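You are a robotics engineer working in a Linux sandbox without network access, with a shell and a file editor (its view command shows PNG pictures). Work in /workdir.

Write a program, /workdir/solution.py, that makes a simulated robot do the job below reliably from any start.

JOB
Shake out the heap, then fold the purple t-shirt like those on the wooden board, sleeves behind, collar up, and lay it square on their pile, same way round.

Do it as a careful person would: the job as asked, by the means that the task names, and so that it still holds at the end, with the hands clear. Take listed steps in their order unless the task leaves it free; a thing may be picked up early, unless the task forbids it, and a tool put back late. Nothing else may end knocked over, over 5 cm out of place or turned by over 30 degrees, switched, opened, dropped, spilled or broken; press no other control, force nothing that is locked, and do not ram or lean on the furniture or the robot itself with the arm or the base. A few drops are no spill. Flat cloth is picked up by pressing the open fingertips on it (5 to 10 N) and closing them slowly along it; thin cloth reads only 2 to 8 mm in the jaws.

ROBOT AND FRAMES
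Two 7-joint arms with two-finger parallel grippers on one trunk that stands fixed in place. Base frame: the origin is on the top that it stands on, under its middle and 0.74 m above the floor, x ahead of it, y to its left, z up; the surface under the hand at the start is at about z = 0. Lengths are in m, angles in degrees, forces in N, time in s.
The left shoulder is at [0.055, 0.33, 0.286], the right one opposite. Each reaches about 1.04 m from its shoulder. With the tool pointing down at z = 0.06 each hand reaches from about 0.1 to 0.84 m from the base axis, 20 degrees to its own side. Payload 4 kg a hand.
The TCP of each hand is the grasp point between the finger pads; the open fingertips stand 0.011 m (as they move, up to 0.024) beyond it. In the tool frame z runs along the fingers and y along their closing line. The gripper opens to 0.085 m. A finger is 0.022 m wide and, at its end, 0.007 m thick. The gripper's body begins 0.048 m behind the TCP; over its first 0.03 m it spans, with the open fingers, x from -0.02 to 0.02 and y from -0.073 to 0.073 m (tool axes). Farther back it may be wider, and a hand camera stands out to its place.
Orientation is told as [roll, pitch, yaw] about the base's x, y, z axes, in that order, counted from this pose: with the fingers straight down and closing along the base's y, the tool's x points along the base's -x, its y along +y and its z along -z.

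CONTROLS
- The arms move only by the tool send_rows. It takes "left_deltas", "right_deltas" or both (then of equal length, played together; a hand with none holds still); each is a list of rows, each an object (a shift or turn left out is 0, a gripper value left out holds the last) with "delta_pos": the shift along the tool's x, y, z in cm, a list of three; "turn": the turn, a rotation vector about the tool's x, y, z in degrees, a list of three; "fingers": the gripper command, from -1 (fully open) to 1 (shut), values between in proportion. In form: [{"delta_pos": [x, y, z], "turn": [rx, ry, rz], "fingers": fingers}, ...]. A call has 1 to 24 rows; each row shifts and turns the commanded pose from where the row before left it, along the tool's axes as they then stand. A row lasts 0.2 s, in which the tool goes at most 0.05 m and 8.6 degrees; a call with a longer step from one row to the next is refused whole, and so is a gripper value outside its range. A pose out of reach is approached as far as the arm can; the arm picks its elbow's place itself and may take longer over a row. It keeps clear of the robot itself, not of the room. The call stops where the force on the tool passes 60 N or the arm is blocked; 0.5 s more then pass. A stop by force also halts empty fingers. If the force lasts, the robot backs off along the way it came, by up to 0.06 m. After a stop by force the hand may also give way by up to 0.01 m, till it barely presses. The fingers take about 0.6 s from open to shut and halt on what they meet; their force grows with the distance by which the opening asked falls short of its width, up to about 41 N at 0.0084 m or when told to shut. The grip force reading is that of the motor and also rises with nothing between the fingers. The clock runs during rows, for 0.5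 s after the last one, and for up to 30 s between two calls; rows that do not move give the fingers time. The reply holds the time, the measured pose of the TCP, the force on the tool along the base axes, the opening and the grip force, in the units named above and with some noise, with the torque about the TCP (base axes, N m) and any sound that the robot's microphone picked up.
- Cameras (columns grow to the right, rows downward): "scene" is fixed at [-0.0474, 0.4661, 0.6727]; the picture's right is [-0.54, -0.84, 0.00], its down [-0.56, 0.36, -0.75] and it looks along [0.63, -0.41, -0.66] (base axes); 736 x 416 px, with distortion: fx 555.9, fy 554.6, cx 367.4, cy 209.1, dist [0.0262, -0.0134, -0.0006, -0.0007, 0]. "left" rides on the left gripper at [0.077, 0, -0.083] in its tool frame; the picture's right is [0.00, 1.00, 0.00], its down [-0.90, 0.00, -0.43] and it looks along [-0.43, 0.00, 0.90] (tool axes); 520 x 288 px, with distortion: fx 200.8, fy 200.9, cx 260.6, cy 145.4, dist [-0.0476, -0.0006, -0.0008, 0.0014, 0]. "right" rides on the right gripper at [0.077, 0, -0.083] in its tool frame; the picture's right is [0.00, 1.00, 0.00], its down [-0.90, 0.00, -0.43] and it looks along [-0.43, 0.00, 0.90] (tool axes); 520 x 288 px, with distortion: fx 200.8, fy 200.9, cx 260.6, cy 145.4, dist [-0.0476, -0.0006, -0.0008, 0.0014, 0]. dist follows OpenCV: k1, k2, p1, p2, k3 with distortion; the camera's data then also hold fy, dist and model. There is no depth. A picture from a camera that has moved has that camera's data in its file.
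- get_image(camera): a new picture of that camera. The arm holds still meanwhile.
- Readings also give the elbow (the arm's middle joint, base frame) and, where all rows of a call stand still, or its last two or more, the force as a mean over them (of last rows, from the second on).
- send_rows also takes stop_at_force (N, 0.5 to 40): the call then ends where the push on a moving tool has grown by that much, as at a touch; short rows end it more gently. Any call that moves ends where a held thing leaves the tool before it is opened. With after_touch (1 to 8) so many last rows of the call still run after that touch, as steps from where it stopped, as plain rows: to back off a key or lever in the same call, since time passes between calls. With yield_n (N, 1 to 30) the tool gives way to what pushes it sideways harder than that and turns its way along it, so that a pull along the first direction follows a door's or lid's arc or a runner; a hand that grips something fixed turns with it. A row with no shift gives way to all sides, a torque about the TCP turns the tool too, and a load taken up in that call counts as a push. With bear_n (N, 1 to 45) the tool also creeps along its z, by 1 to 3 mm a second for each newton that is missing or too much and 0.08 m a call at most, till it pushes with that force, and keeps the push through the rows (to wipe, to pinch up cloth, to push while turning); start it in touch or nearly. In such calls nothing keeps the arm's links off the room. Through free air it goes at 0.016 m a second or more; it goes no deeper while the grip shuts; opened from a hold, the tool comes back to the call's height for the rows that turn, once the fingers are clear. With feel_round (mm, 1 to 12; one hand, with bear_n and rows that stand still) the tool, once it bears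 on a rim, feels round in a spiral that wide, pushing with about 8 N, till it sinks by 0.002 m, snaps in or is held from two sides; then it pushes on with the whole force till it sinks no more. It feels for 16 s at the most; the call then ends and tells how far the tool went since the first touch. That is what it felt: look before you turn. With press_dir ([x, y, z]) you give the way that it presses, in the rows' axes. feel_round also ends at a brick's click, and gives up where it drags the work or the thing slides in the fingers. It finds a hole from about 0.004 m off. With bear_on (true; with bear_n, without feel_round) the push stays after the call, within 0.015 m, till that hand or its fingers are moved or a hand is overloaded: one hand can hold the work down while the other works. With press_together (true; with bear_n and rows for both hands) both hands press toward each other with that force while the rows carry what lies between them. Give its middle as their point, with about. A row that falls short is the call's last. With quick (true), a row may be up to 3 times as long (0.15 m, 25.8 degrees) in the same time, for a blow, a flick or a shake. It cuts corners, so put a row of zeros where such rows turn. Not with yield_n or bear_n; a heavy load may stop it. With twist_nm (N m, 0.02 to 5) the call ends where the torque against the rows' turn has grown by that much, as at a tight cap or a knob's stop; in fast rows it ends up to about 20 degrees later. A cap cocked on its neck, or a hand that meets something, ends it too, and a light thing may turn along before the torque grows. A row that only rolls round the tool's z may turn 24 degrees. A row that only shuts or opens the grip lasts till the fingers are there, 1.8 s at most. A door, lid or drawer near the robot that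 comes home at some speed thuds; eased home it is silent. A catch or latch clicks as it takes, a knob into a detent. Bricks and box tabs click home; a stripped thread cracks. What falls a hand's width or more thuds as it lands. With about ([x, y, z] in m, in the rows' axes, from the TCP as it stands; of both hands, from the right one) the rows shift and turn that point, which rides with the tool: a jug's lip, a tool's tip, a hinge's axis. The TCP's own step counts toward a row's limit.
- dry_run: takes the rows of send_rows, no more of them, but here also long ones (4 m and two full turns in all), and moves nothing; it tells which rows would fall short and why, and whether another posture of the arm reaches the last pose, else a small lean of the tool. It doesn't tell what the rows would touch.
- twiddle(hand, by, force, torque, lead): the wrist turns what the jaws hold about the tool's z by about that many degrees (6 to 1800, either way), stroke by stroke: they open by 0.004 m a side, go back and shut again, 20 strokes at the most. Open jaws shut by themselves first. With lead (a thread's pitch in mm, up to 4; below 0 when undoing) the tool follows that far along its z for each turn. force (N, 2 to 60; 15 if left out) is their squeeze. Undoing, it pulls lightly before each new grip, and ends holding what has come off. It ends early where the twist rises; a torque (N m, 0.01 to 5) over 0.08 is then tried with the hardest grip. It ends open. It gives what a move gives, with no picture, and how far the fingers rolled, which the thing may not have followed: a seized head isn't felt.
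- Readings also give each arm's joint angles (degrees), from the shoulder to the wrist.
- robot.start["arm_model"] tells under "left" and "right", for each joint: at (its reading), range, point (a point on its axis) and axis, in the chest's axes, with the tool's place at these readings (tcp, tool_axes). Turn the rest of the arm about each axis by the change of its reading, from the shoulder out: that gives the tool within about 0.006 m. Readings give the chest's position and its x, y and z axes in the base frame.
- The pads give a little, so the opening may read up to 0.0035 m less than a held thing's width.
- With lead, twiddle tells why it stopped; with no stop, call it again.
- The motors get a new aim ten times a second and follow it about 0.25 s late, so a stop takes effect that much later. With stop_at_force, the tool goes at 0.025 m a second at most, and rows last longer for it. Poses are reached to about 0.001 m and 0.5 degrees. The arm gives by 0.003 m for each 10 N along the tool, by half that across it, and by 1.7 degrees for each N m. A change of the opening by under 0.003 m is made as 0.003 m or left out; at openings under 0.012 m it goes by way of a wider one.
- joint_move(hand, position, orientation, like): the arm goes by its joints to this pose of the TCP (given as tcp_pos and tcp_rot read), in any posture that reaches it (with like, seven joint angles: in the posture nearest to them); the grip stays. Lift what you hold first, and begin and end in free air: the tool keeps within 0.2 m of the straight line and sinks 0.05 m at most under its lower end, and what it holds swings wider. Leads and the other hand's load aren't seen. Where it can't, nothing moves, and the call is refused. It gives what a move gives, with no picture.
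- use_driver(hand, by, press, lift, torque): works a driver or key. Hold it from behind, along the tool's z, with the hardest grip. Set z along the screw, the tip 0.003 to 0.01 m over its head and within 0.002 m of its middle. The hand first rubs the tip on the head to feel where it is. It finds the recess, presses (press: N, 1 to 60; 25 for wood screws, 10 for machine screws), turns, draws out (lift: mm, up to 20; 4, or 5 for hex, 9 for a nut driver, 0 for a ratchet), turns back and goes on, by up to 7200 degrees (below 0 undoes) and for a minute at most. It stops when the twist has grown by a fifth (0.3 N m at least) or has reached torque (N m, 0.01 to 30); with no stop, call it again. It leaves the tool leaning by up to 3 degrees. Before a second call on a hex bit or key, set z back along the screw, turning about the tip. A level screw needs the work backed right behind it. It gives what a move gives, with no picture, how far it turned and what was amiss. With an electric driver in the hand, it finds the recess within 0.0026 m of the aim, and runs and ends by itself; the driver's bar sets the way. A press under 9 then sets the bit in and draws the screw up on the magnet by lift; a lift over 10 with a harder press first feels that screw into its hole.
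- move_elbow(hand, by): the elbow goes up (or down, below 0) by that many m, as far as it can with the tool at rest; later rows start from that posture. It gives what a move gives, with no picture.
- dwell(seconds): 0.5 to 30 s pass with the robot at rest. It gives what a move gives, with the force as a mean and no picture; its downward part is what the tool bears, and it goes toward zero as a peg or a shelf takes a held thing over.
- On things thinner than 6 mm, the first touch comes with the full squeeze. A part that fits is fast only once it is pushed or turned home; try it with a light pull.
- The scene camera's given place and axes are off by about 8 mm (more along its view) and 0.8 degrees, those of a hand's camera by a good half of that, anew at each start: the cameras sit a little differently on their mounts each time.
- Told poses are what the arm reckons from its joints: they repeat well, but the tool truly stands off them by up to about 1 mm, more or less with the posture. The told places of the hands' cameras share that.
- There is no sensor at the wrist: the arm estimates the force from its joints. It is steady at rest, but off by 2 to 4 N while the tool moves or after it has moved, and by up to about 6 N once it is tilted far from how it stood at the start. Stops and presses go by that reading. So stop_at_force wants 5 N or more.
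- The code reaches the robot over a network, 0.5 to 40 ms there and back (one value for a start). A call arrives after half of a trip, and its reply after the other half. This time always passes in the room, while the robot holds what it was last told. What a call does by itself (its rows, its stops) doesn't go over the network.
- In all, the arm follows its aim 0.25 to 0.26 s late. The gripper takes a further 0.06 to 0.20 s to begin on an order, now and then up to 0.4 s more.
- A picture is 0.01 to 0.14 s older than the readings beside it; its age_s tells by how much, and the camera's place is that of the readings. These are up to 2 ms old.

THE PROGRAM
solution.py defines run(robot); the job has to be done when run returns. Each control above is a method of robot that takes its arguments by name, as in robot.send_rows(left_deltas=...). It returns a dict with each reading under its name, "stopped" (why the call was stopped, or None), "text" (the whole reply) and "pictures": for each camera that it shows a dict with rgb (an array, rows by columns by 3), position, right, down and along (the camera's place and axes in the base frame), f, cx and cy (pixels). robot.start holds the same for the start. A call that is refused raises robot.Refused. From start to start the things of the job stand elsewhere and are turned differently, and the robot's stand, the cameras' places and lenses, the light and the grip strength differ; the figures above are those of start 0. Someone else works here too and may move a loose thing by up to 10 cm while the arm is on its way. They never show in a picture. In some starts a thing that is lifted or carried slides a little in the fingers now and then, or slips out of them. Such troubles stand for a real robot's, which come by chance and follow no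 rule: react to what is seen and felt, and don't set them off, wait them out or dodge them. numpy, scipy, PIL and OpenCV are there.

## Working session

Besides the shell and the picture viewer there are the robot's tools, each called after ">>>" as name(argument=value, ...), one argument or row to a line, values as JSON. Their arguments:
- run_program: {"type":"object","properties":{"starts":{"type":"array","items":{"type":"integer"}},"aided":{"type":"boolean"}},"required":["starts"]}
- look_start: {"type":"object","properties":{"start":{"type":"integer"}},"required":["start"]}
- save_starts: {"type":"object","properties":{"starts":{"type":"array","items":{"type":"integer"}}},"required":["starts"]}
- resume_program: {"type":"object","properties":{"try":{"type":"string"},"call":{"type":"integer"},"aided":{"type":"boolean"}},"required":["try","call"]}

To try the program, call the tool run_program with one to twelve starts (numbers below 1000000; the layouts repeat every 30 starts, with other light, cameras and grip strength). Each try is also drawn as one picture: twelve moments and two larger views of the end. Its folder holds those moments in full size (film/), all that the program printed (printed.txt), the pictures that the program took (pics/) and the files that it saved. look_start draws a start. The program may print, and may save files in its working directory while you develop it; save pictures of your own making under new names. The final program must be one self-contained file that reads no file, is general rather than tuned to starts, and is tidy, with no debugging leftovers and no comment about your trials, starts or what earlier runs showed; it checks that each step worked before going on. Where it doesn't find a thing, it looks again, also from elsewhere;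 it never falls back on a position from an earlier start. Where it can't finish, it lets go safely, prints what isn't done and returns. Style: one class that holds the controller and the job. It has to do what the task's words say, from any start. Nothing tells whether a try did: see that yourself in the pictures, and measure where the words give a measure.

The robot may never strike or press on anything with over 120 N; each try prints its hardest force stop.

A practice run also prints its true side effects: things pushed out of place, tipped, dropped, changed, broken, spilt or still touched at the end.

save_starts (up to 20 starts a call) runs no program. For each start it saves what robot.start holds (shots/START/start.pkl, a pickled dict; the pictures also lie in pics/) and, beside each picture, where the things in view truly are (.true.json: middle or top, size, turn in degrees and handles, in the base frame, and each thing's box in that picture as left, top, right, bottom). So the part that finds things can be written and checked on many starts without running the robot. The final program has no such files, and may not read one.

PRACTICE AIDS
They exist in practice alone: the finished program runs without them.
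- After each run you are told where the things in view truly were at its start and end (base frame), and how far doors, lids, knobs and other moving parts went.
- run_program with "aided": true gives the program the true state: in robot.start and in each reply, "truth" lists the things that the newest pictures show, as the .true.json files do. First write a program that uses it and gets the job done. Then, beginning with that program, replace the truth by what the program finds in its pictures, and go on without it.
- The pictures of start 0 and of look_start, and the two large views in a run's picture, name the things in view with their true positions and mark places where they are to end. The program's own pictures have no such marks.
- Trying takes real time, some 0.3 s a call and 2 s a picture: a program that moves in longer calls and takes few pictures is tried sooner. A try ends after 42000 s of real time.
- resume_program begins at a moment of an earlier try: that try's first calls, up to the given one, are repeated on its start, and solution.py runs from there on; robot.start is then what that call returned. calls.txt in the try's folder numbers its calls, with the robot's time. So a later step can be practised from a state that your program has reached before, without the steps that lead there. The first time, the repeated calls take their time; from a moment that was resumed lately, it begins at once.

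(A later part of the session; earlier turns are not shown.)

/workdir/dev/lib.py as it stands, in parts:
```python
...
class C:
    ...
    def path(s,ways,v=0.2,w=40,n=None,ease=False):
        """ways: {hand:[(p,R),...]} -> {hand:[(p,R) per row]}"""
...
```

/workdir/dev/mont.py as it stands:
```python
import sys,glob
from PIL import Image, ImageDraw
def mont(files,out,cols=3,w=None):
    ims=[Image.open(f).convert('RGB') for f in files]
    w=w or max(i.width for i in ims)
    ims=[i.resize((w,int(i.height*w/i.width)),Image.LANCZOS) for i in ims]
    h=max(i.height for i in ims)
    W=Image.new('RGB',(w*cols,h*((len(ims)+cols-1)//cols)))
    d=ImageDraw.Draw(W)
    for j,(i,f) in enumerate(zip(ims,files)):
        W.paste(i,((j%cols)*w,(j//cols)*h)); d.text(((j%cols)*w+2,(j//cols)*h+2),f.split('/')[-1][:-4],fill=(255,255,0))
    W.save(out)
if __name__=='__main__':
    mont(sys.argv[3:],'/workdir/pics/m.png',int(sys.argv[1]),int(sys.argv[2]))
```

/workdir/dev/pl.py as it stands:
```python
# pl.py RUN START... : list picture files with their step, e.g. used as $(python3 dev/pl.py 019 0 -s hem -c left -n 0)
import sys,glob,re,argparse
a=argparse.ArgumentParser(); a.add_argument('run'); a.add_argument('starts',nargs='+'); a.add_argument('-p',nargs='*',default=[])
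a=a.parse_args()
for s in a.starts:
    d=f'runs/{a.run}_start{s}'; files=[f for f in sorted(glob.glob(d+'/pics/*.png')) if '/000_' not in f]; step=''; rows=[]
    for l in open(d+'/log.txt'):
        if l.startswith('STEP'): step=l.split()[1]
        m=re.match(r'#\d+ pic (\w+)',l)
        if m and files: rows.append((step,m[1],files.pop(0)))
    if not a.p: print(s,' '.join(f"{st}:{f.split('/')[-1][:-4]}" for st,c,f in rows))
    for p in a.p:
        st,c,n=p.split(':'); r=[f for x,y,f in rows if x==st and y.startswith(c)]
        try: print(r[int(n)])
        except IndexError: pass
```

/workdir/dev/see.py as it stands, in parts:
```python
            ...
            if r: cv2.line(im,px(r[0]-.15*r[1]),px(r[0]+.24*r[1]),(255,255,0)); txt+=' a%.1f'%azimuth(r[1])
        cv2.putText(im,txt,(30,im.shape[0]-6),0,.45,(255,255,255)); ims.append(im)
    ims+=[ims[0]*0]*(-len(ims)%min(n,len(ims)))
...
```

```bash
cd /workdir; ls runs/021_start0/pics | wc -l
cat > dev/sum.sh <<'EOF'
#!/bin/bash
r=$1; shift; cd /workdir
for s in "$@"; do echo "s$s $(grep -E '^(STEP|Start|Trying|HALF|FINAL|Not|The|Trace)' runs/${r}_start$s/log.txt | sed 's/STEP /|/; s/Trying again:/?/; s/Starting over:/!/; s/; the commanded.*//; s/Not done.*/NOTDONE/; s/The shirt lies.*/DONE/; s/  */ /g' | tr '\n' ' ')"; done
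EOF
chmod +x dev/sum.sh; dev/sum.sh 021 0 1 2 3 4 5 6 9 10 13 14 15; python3 dev/flap.py 021 0 1 3 5 6 9 10 13 15
```

```text
82
s0 |tip |diag |ab |hem |turn |pile |carry HALF skew 6.0 aside 0.008 print 0.134 L 0.371 W 0.448 |look DONE 
s1 |tip |diag |ab |tip |diag |ab |hem ? there is no room for a move |hem |turn |pile |carry HALF skew 2.2 aside 0.009 print 0.113 L 0.369 W 0.467 |look DONE 
s2 |tip |diag |ab |tip |diag |ab ! no far end of the shirt trails on the table |down |tip |diag ! the shirt is not on the table in the corner |down NOTDONE 
s3 |tip |diag |ab |hem ? the shirt is not where it was seen |hem |back D Trying miss a pinch caught no cloth |back E |back A |back B |back C |turn |pile |carry HALF skew 11.2 aside -0.008 print 0.154 L 0.405 W 0.453 ! the half fold is not neat |down 
s4 |tip |diag |ab |tip |diag |ab ! the hem does not lie open |down |tip |diag ! the shirt is not on the table in the corner |down NOTDONE 
s5 |tip |diag |ab |tip |diag |ab |hem |back A |back B |back C |back D Trying miss a pinch caught no cloth |back E |turn |pile |carry HALF skew -4.4 aside -0.022 print 0.166 L 0.421 W 0.481 ! the half fold is not neat |down 
s6 |tip |diag |ab |tip |diag |ab ! no far end of the shirt trails on the table |down |tip |diag |ab |tip |diag |ab ! the hem does not lie open |down NOTDONE 
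s9 |tip |diag |ab |hem |turn |pile |carry HALF skew 1.9 aside -0.002 print 0.147 L 0.398 W 0.437 ! the half fold is not neat |down |tip |diag |ab ! no far end of the shirt trails on the table |down NOTDONE 
s10 |tip |diag |ab |hem ? the hem does not lie open |hem ? the hem does not lie open |hem |back A |back B |back C |back D Trying miss there is no room for a move |back E |turn |pile |carry HALF skew -2.1 aside -0.023 print 0.164 L 0.408 W 0.454 ! the half fold is not neat |down 
s13 |tip |diag |ab |tip |diag |ab |hem ? a pinch caught no cloth |hem |back D Trying miss there is no room for a move |back E |back A |back B |back C |turn |pile |carry HALF skew -2.9 aside -0.037 print 0.166 L 0.383 W 0.453 |look DONE 
s14 |tip |diag |ab |tip |diag |ab ! the hem does not lie open |down |tip |diag ! the shirt is not on the table in the corner |down NOTDONE 
s15 |tip |diag |ab |tip |diag |ab |hem |back A |back B |back C |back D Trying miss there is no room for a move |back E |turn |pile |carry HALF skew -7.6 aside -0.008 print 0.183 L 0.432 W 0.463 ! the half fold is not neat |down 
s0    
   hem corner-tcp z -0.025 -0.015 neck below 0.626 y+0.049 
   turn flat flap 0.250 0.250 neck 0.227 W 0.473 | w 0.0025 0.0032 hang flap 0.311 0.250 neck 0.375 y+0.012   | HALF skew 6.0 aside 0.008 print 0.134 L 0.371 W 0.448 
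s1       
   hem 
   hem corner-tcp z -0.029 -0.013 neck below 0.619 y+0.012 
   turn flat flap 0.263 0.244 neck 0.226 W 0.466 | w 0.0035 0.0019 hang flap 0.298 0.290 neck 0.362 y+0.026   | HALF skew 2.2 aside 0.009 print 0.113 L 0.369 W 0.467 
s3    
   hem 
   hem corner-tcp z -0.009 -0.013 neck below 0.642 y-0.029 
   back D flat flap 0.258 0.263 neck 0.243 W 0.456 | Trying miss a pinch caught no cloth 
   back E flat flap 0.251 0.264 neck 0.245 W 0.454 | w 0.0048 0.006 hang flap 0.259 0.262 neck 0.394 y-0.010 
   back A flat flap 0.268 0.251 neck 0.373 W 0.455 | w 0.006 0.0064 hang flap 0.252 0.223 neck 0.369 y-0.027 
   back B flat flap 0.265 0.256 neck 0.389 W 0.455 | w 0.0044 0.006 hang flap 0.250 0.246 neck 0.380 y-0.008 
   back C flat flap 0.265 0.250 neck 0.383 W 0.450 | w 0.0044 0.006 hang flap 0.224 0.215 neck 0.358 y+0.028 
   turn flat flap 0.233 0.245 neck 0.368 W 0.431 | w 0.0039 0.0044 hang flap 0.218 0.231 neck 0.380 y+0.022   | HALF skew 11.2 aside -0.008 print 0.154 L 0.405 W 0.453 
s5       
   hem corner-tcp z -0.026 -0.012 neck below 0.637 y-0.029 
   back A flat flap 0.251 0.257 neck 0.225 W 0.488 | w 0.0053 0.0053 hang flap 0.261 0.281 neck 0.356 y-0.026 
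   back B flat flap 0.277 0.296 neck 0.362 W 0.484 | w 0.004 0.004 hang flap 0.262 0.279 neck 0.350 y-0.031 
   back C flat flap 0.279 0.302 neck 0.366 W 0.493 | w 0.0028 0.0037 hang flap 0.232 0.258 neck 0.378 y-0.048 
   back D flat flap 0.233 0.270 neck 0.357 W 0.484 | Trying miss a pinch caught no cloth 
   back E flat flap 0.205 0.262 neck 0.349 W 0.505 | w 0.0031 0.0031 hang flap 0.193 0.242 neck 0.382 y-0.066 
   turn flat flap 0.230 0.270 neck 0.387 W 0.500 | w 0.0037 0.0043 hang flap 0.217 0.217 neck 0.381 y-0.065   | HALF skew -4.4 aside -0.022 print 0.166 L 0.421 W 0.481 
s6              
s9    
   hem corner-tcp z -0.023 -0.004 neck below 0.651 y+0.018 
   turn flat flap 0.249 0.250 neck 0.185 W 0.471 | w 0.0025 0.0019 hang flap 0.293 0.244 neck 0.400 y+0.016   | HALF skew 1.9 aside -0.002 print 0.147 L 0.398 W 0.437     
s10    
   hem 
   hem 
   hem corner-tcp z -0.019 -0.017 neck below 0.639 y-0.007 
   back A flat flap 0.261 0.255 neck 0.247 W 0.477 | w 0.004 0.0044 hang flap 0.260 0.259 neck 0.371 y-0.022 
   back B flat flap 0.278 0.277 neck 0.381 W 0.478 | w 0.0053 0.0059 hang flap 0.251 0.262 neck 0.382 y-0.003 
   back C flat flap 0.274 0.274 neck 0.384 W 0.475 | w 0.0044 0.0024 hang flap 0.218 0.241 neck 0.381 y+0.057 
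   back D flat flap 0.247 0.253 neck 0.346 W 0.443 | Trying miss there is no room for a move 
   back E flat flap 0.246 0.254 neck 0.346 W 0.444 | w 0.0044 0.0033 hang flap 0.226 0.241 neck 0.387 y+0.031 
   turn flat flap 0.266 0.245 neck 0.352 W 0.454 | w 0.004 0.0055 hang flap 0.239 0.230 neck 0.400 y+0.001   | HALF skew -2.1 aside -0.023 print 0.164 L 0.408 W 0.454 
s13       
   hem 
   hem corner-tcp z -0.019 -0.011 neck below 0.643 y-0.052 
   back D flat flap 0.253 0.260 neck 0.241 W 0.487 | Trying miss there is no room for a move 
   back E flat flap 0.253 0.261 neck 0.241 W 0.488 | w 0.0036 0.002 hang flap 0.259 0.301 neck 0.377 y-0.016 
   back A flat flap 0.269 0.293 neck 0.356 W 0.466 | w 0.0039 0.0031 hang flap 0.249 0.257 neck 0.366 y-0.016 
   back B flat flap 0.264 0.279 neck 0.357 W 0.462 | w 0.0039 0.0036 hang flap 0.249 0.259 neck 0.379 y-0.001 
   back C flat flap 0.259 0.277 neck 0.358 W 0.457 | w 0.0039 0.0017 hang flap 0.209 0.257 neck 0.374 y+0.072 
   turn flat flap 0.212 0.262 neck 0.333 W 0.430 | w 0.0059 0.0039 hang flap 0.197 0.258 neck 0.374 y+0.045   | HALF skew -2.9 aside -0.037 print 0.166 L 0.383 W 0.453 
s15       
   hem corner-tcp z -0.019 -0.006 neck below 0.659 y-0.010 
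   back A flat flap 0.264 0.256 neck 0.237 W 0.477 | w 0.004 0.004 hang flap 0.243 0.258 neck 0.387 y+0.008 
   back B flat flap 0.268 0.273 neck 0.381 W 0.473 | w 0.004 0.0036 hang flap 0.246 0.251 neck 0.385 y+0.003 
   back C flat flap 0.267 0.269 neck 0.394 W 0.475 | w 0.0032 0.004 hang flap 0.212 0.218 neck 0.392 y-0.037 
   back D flat flap 0.212 0.243 neck 0.390 W 0.454 | Trying miss there is no room for a move 
   back E flat flap 0.212 0.243 neck 0.390 W 0.455 | w 0.0036 0.0044 hang flap 0.194 0.220 neck 0.404 y-0.033 
   turn flat flap 0.218 0.237 neck 0.389 W 0.458 | w 0.0044 0.004 hang flap 0.196 0.212 neck 0.405 y-0.036   | HALF skew -7.6 aside -0.008 print 0.183 L 0.432 W 0.463 
```

```bash
cd /workdir && C=5 K="x=(-.15,.55),y=(-.15,.6),res=.0025" python3 dev/see.py $(for s in 0 1 2 3 4 5 6 9 10 13 14 15; do python3 dev/pl.py 021 $s -p ab:left:2; done; python3 dev/pl.py 021 4 14 -p ab:left:5; python3 dev/pl.py 021 10 -p hem:left:0)
```

```text
(no output)
```

View /workdir/pics/t.png

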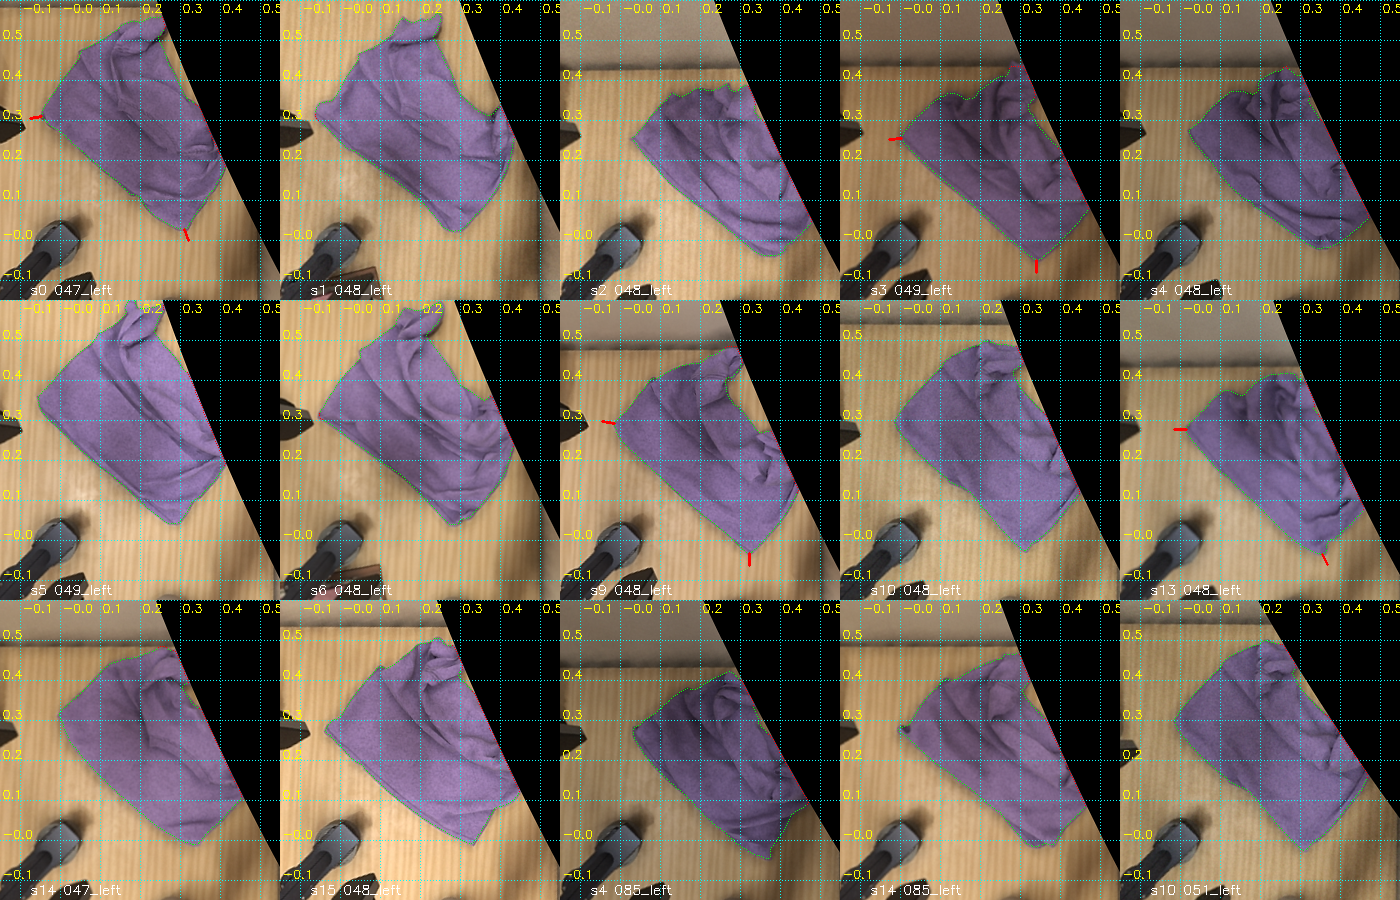

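```bash
cd /workdir && python3 - <<'EOF'
p='dev/see.py'; s=open(p).read()
s=s.replace("        cv2.putText","""        if '/000_' not in f and os.path.exists(os.path.dirname(f)+'/../log.txt'):
            files=[x for x in sorted(glob.glob(os.path.dirname(f)+'/*.png')) if '/000_' not in x]; ls=[l for l in open(os.path.dirname(f)+'/../log.txt') if ' pic ' in l]
            l=ls[files.index(f)]
            if 'own' in l:
                for j,q in enumerate(eval(l[l.index('[['):l.index(']]')+2])): cv2.circle(im,px(q),3,(255,255,0) if j<2 else (0,255,255),-1 if q[2]<.03 else 1)
        cv2.putText""")
open(p,'w').write(s)
EOF
C=5 K="x=(-.15,.45),y=(-.1,.45),res=.002" python3 dev/see.py $(for s in 0 1 2 3 4 5 6 9 10 13 14 15; do python3 dev/pl.py 021 $s -p ab:left:2; done; python3 dev/pl.py 021 4 14 6 -p ab:left:-1); grep -A12 'STEP ab' runs/021_start4/log.txt | sed -n '1,14p' | cut -c1-200; for s in 2 4 14; do grep -B8 'not on the table' runs/021_start$s/log.txt | cut -c1-200|tail -7; done
```

```text
STEP ab
  plan flaw 0.15 cost 13 tries 1 in 0.2s 
#27 t48.9 rt1293 send l[0.094 0.299 0.35 ] q[40, -16, 5, 114, -5, 67, 27] Fz1.4 w0.0851 r[ 0.406 -0.07   0.386] q[10, -30, -19, 118, 19, 81, -2] Fz-4.3 w0.0039  
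#28 pic left own [[0.476, 0.386, 0.003], [0.282, 0.147, 0.01], [0.412, -0.078, 0.368], [0.212, 0.172, 0.001]] neck [ 0.41  -0.092  0.072] open 0.24
TAKE {'left': ([0.222, 0.181, 0.0], 167)}
  plan flaw 0.16 cost 70 tries 1 in 0.9s 
#29 t51.6 rt1397 send l[0.222 0.181 0.113] q[55, 29, -3, 108, 2, 43, -2] Fz1.3 w0.0851 r[ 0.406 -0.067  0.385] q[6, -27, -23, 116, 19, 82, -8] Fz-4.8 w0.0039  
#30 pic left own [[0.476, 0.386, 0.003], [0.282, 0.147, 0.01], [0.411, -0.076, 0.368], [0.212, 0.172, 0.001]] neck [ 0.411 -0.091  0.072] open 0.24
CLOSE left [-0.005  0.002]
#31 t52.6 rt1436 send l[0.223 0.181 0.053] q[55, 37, -3, 108, 3, 37, -1] Fz1.1 w0.0499 r[ 0.408 -0.067  0.386] q[7, -27, -21, 116, 19, 83, -5] Fz-6.6 w0.0039  
#32 t55.4 rt1532 send l[0.219 0.183 0.027] q[56, 40, -2, 110, 4, 32, -2] Fz5.4 w0.0039  
#33 t58.4 rt1672 send l[-0.014  0.337  0.685] q[40, -38, -13, 78, 25, 90, 44] Fz0.4 w0.0039 r[ 0.401 -0.081  0.685] q[31, -42, -10, 83, 32, 89, 56] Fz-5.4 w0.0039  
#34 t61.1 rt1775 send l[-0.063  0.287  0.656] q[40, -44, -18, 81, 20, 94, 42] Fz0.7 w0.0039 r[ 0.354 -0.128  0.656] q[29, -48, -15, 84, 28, 95, 55] Fz-5.7 w0.0039  
--
#76 t144.7 rt4748 send l[0.086 0.303 0.447] q[34, -21, -1, 101, -3, 77, 19] Fz0.8 w0.0852 r[0.405 0.14  0.591] q[30, -30, 12, 101, -15, 51, -136] Fz0.7 w0.0072  
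#77 pic scene own [[0.414, 0.143, 0.522], [0.414, 0.223, 0.414], [0.363, 0.092, 0.002], [0.409, 0.148, 0.587]] neck [0.4   0.147 0.268] open 0.07
STEP diag
  plan flaw 0.05 cost 1 tries 1 in 0.2s 
#78 t146.1 rt4794 send l[0.091 0.295 0.351] q[33, -15, -2, 113, -5, 67, 16] Fz0.3 w0.0852 r[0.405 0.14  0.591] q[29, -30, 11, 101, -13, 51, -136] Fz-0.4 w0.0072  
#79 pic left own [[0.414, 0.138, 0.524], [0.393, 0.229, 0.413], [0.397, 0.077, 0.004], [0.408, 0.149, 0.587]] neck [0.36  0.19  0.269] open 0.06
Starting over: the shirt is not on the table in the corner
#88 t163.5 rt5102 send l[0.063 0.298 0.441] q[46, -26, 4, 105, 2, 77, -16] Fz1.4 w0.0851 r[0.406 0.14  0.591] q[42, -31, 16, 102, -4, 48, 28] Fz-4.7 w0.008  
#89 pic scene own [[0.365, 0.194, 0.391], [0.373, 0.153, 0.07], [0.315, 0.125, 0.081], [0.482, 0.164, 0.453]] neck [0.393 0.113 0.403] open 0.08
STEP diag
  plan flaw 0.06 cost 1 tries 1 in 0.2s 
#90 t165.1 rt5142 send l[0.093 0.292 0.352] q[51, -16, 8, 114, 2, 67, 2] Fz1.6 w0.0851 r[0.406 0.141 0.591] q[40, -30, 13, 102, -3, 48, 26] Fz-4.6 w0.008  
#91 pic left own [[0.368, 0.197, 0.391], [0.377, 0.16, 0.071], [0.323, 0.135, 0.08], [0.483, 0.163, 0.454]] neck [0.392 0.115 0.403] open 0.08
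Starting over: the shirt is not on the table in the corner
#88 t160.8 rt5091 send l[0.07  0.272 0.51 ] q[58, -30, 7, 98, 4, 77, -6] Fz-0.8 w0.0848 r[0.406 0.139 0.592] q[32, -30, 12, 102, -11, 50, 35] Fz-0.2 w0.0068  
#89 pic scene own [[0.397, 0.194, 0.409], [0.374, 0.059, 0.089], [0.38, 0.174, 0.001], [0.392, 0.209, 0.308]] neck [0.475 0.133 0.113] open 0.07
STEP diag
  plan flaw 0.05 cost 1 tries 1 in 0.2s 
#90 t162.4 rt5119 send l[0.091 0.292 0.352] q[59, -17, 14, 113, 4, 67, 2] Fz1.4 w0.0848 r[0.404 0.14  0.593] q[29, -30, 9, 101, -9, 50, 33] Fz0.8 w0.0068  
#91 pic left own [[0.394, 0.194, 0.409], [0.361, 0.066, 0.089], [0.38, 0.175, 0.001], [0.386, 0.209, 0.31]] neck [0.469 0.135 0.114] open 0.07
Starting over: the shirt is not on the table in the corner
```

View /workdir/pics/t.png

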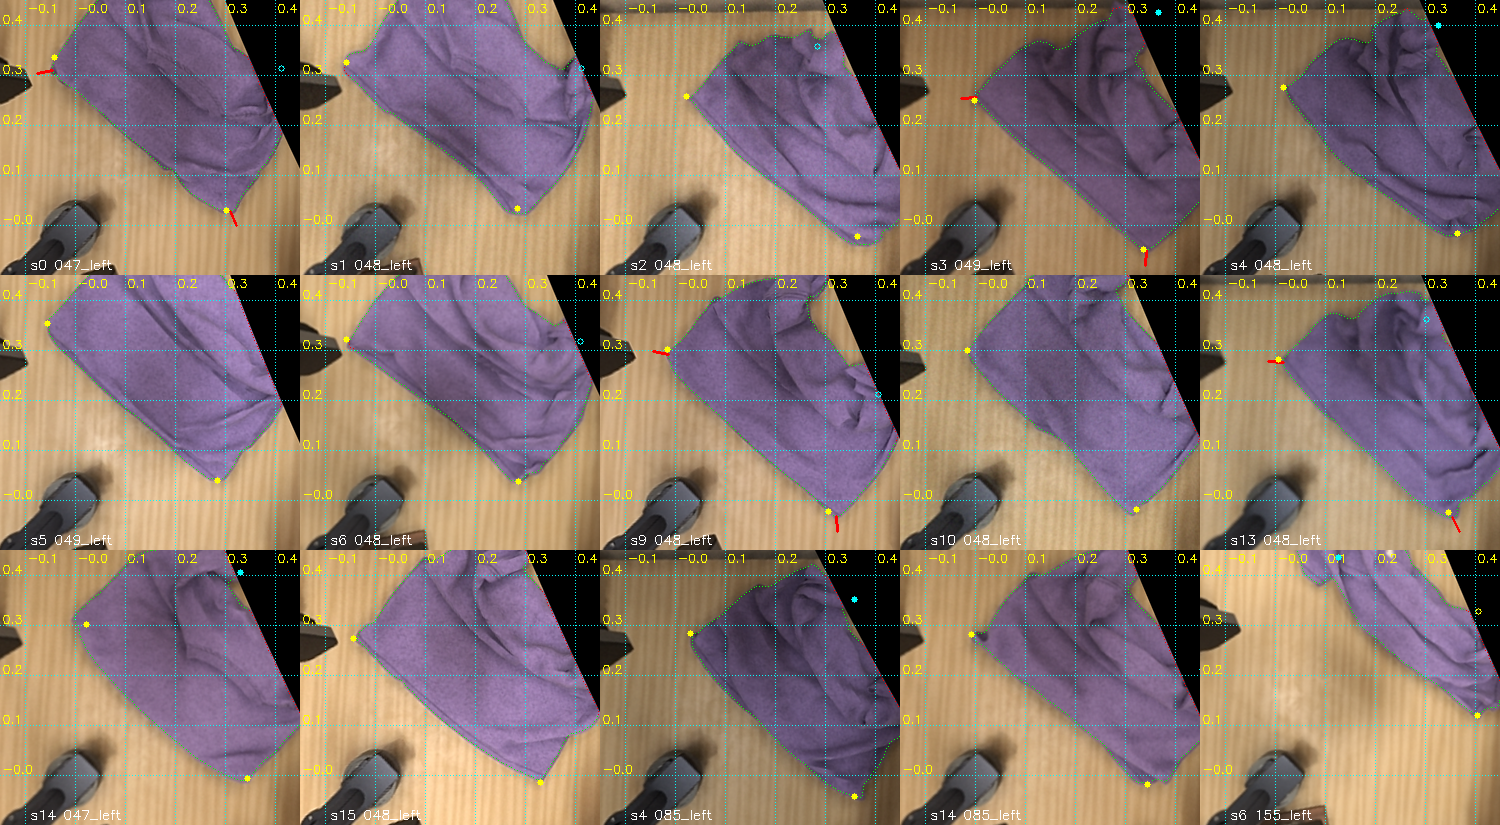

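```bash
cd /workdir && F=2 C=3 K="x=(0,.56),y=(-.1,.62),res=.0014" python3 dev/see.py $(python3 dev/pl.py 021 0 1 9 -p turn:left:0 turn:right:0;  python3 dev/pl.py 021 0 1 9 -p carry:left:0 carry:right:0); cp pics/t.png pics/t1.png; python3 dev/mont.py 3 480 $(python3 dev/pl.py 021 0 1 9 -p hem:scene:0 hem:scene:1 turn:scene:0)
```

```text
(no output)
```

View /workdir/pics/t1.png

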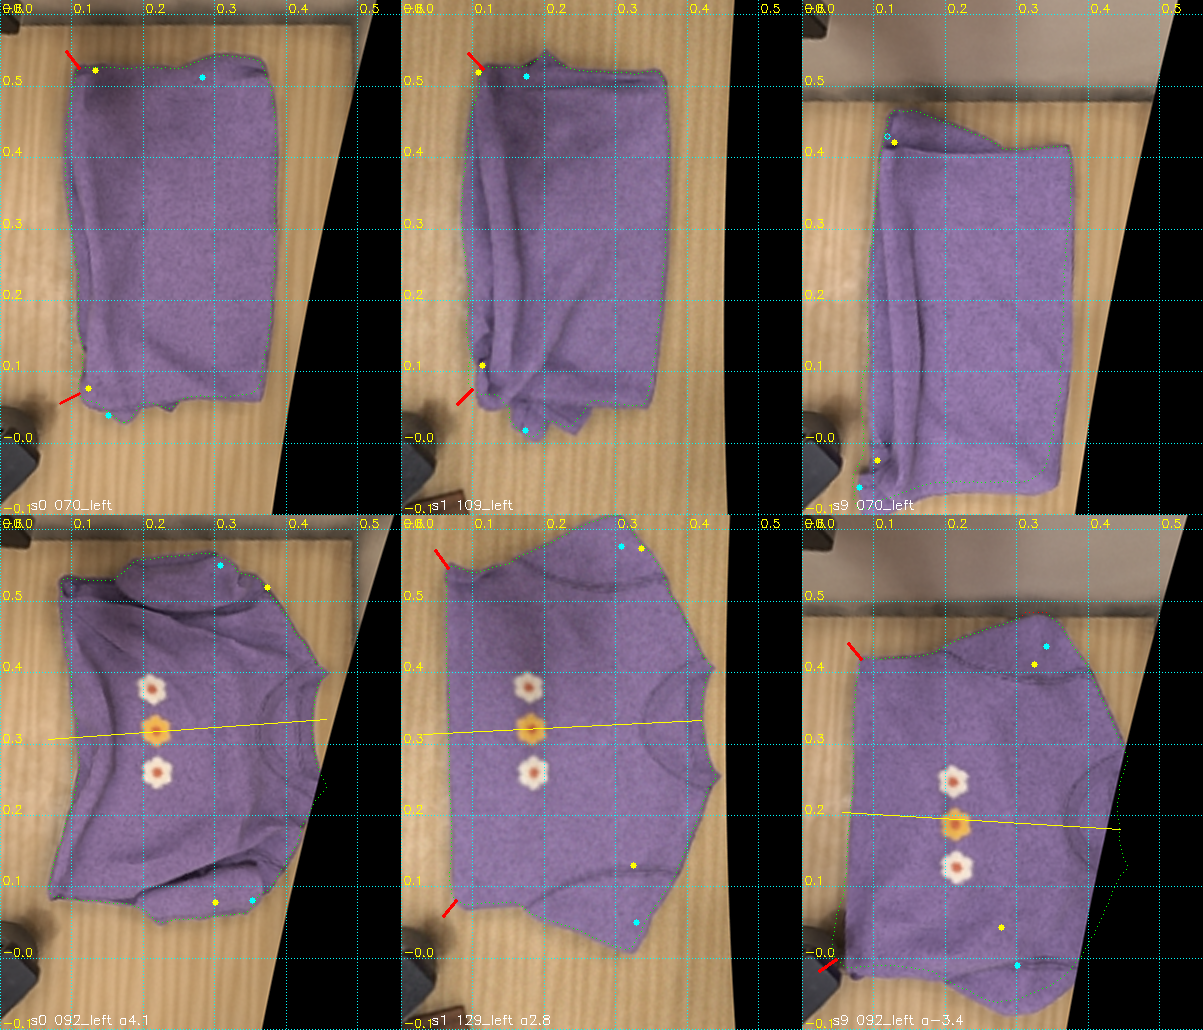

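View /workdir/pics/m.png

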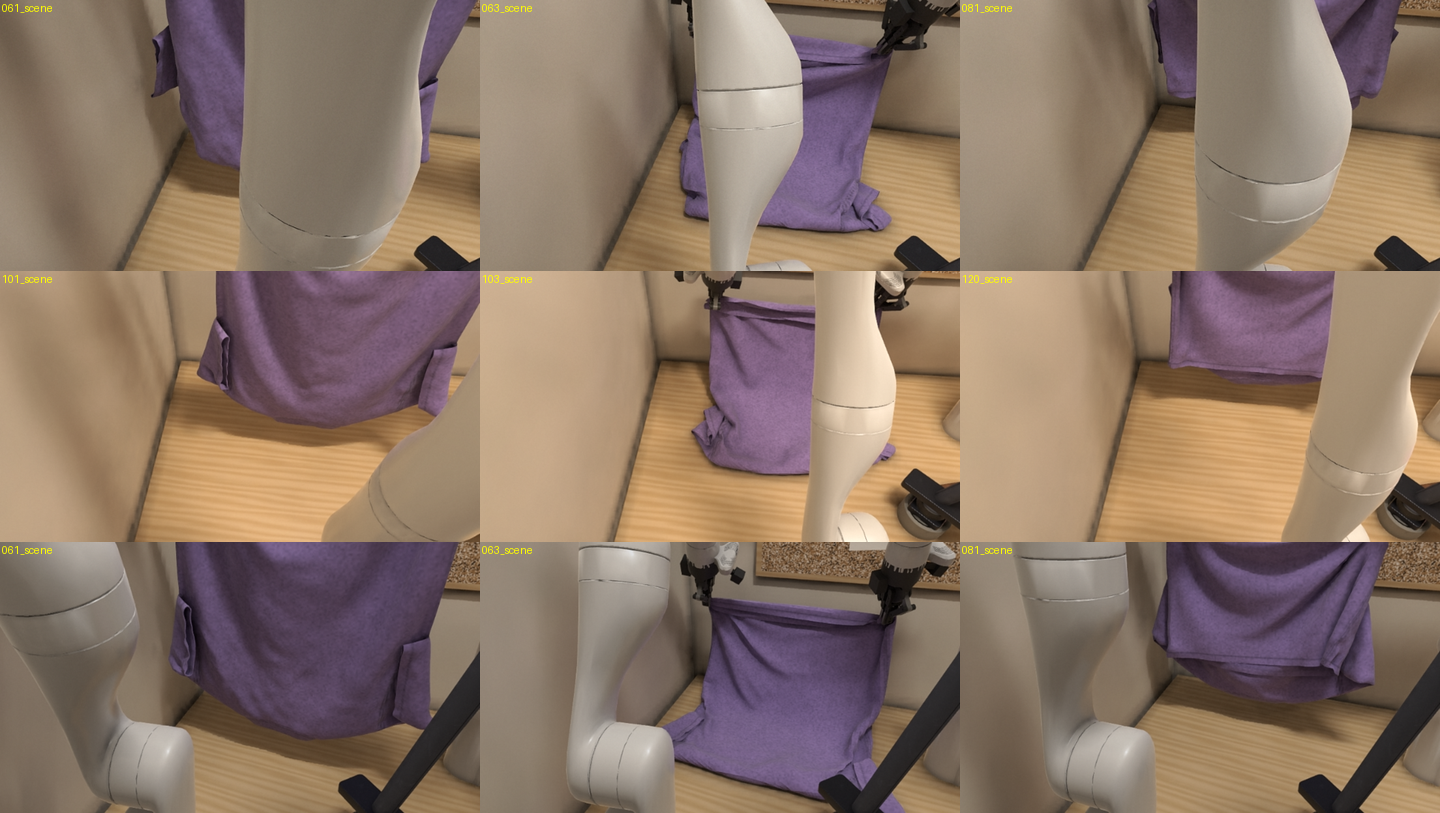

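```bash
cd /workdir && ls && ls src dev && wc -l src/*
```

```text
dev
old
pics
runs
shots
solution.py
src
start0
dev:
b.sh
body.py
c1.py
dbg.py
dims.py
e1.py
e10.py
e11.py
e12.py
e13.py
e14.py
e15.py
e16.py
e2.py
e3.py
e4.py
e5.py
e6.py
e7.py
e8.py
e9.py
f.sh
fake.py
flap.py
geo.py
j.py
k1.py
k2.py
k3.py
kin.py
lib.py
mk.sh
mont.py
pl.py
postov.py
postpics.py
rep.py
see.py
sheet.sh
sum.sh
t1.py
t2.py
top.py
vis.py
x.py

src:
00_head.py
10_plan.py
20_move.py
30_see.py
40_job.py
  198 src/00_head.py
  310 src/10_plan.py
  127 src/20_move.py
  163 src/30_see.py
  284 src/40_job.py
 1082 total
```

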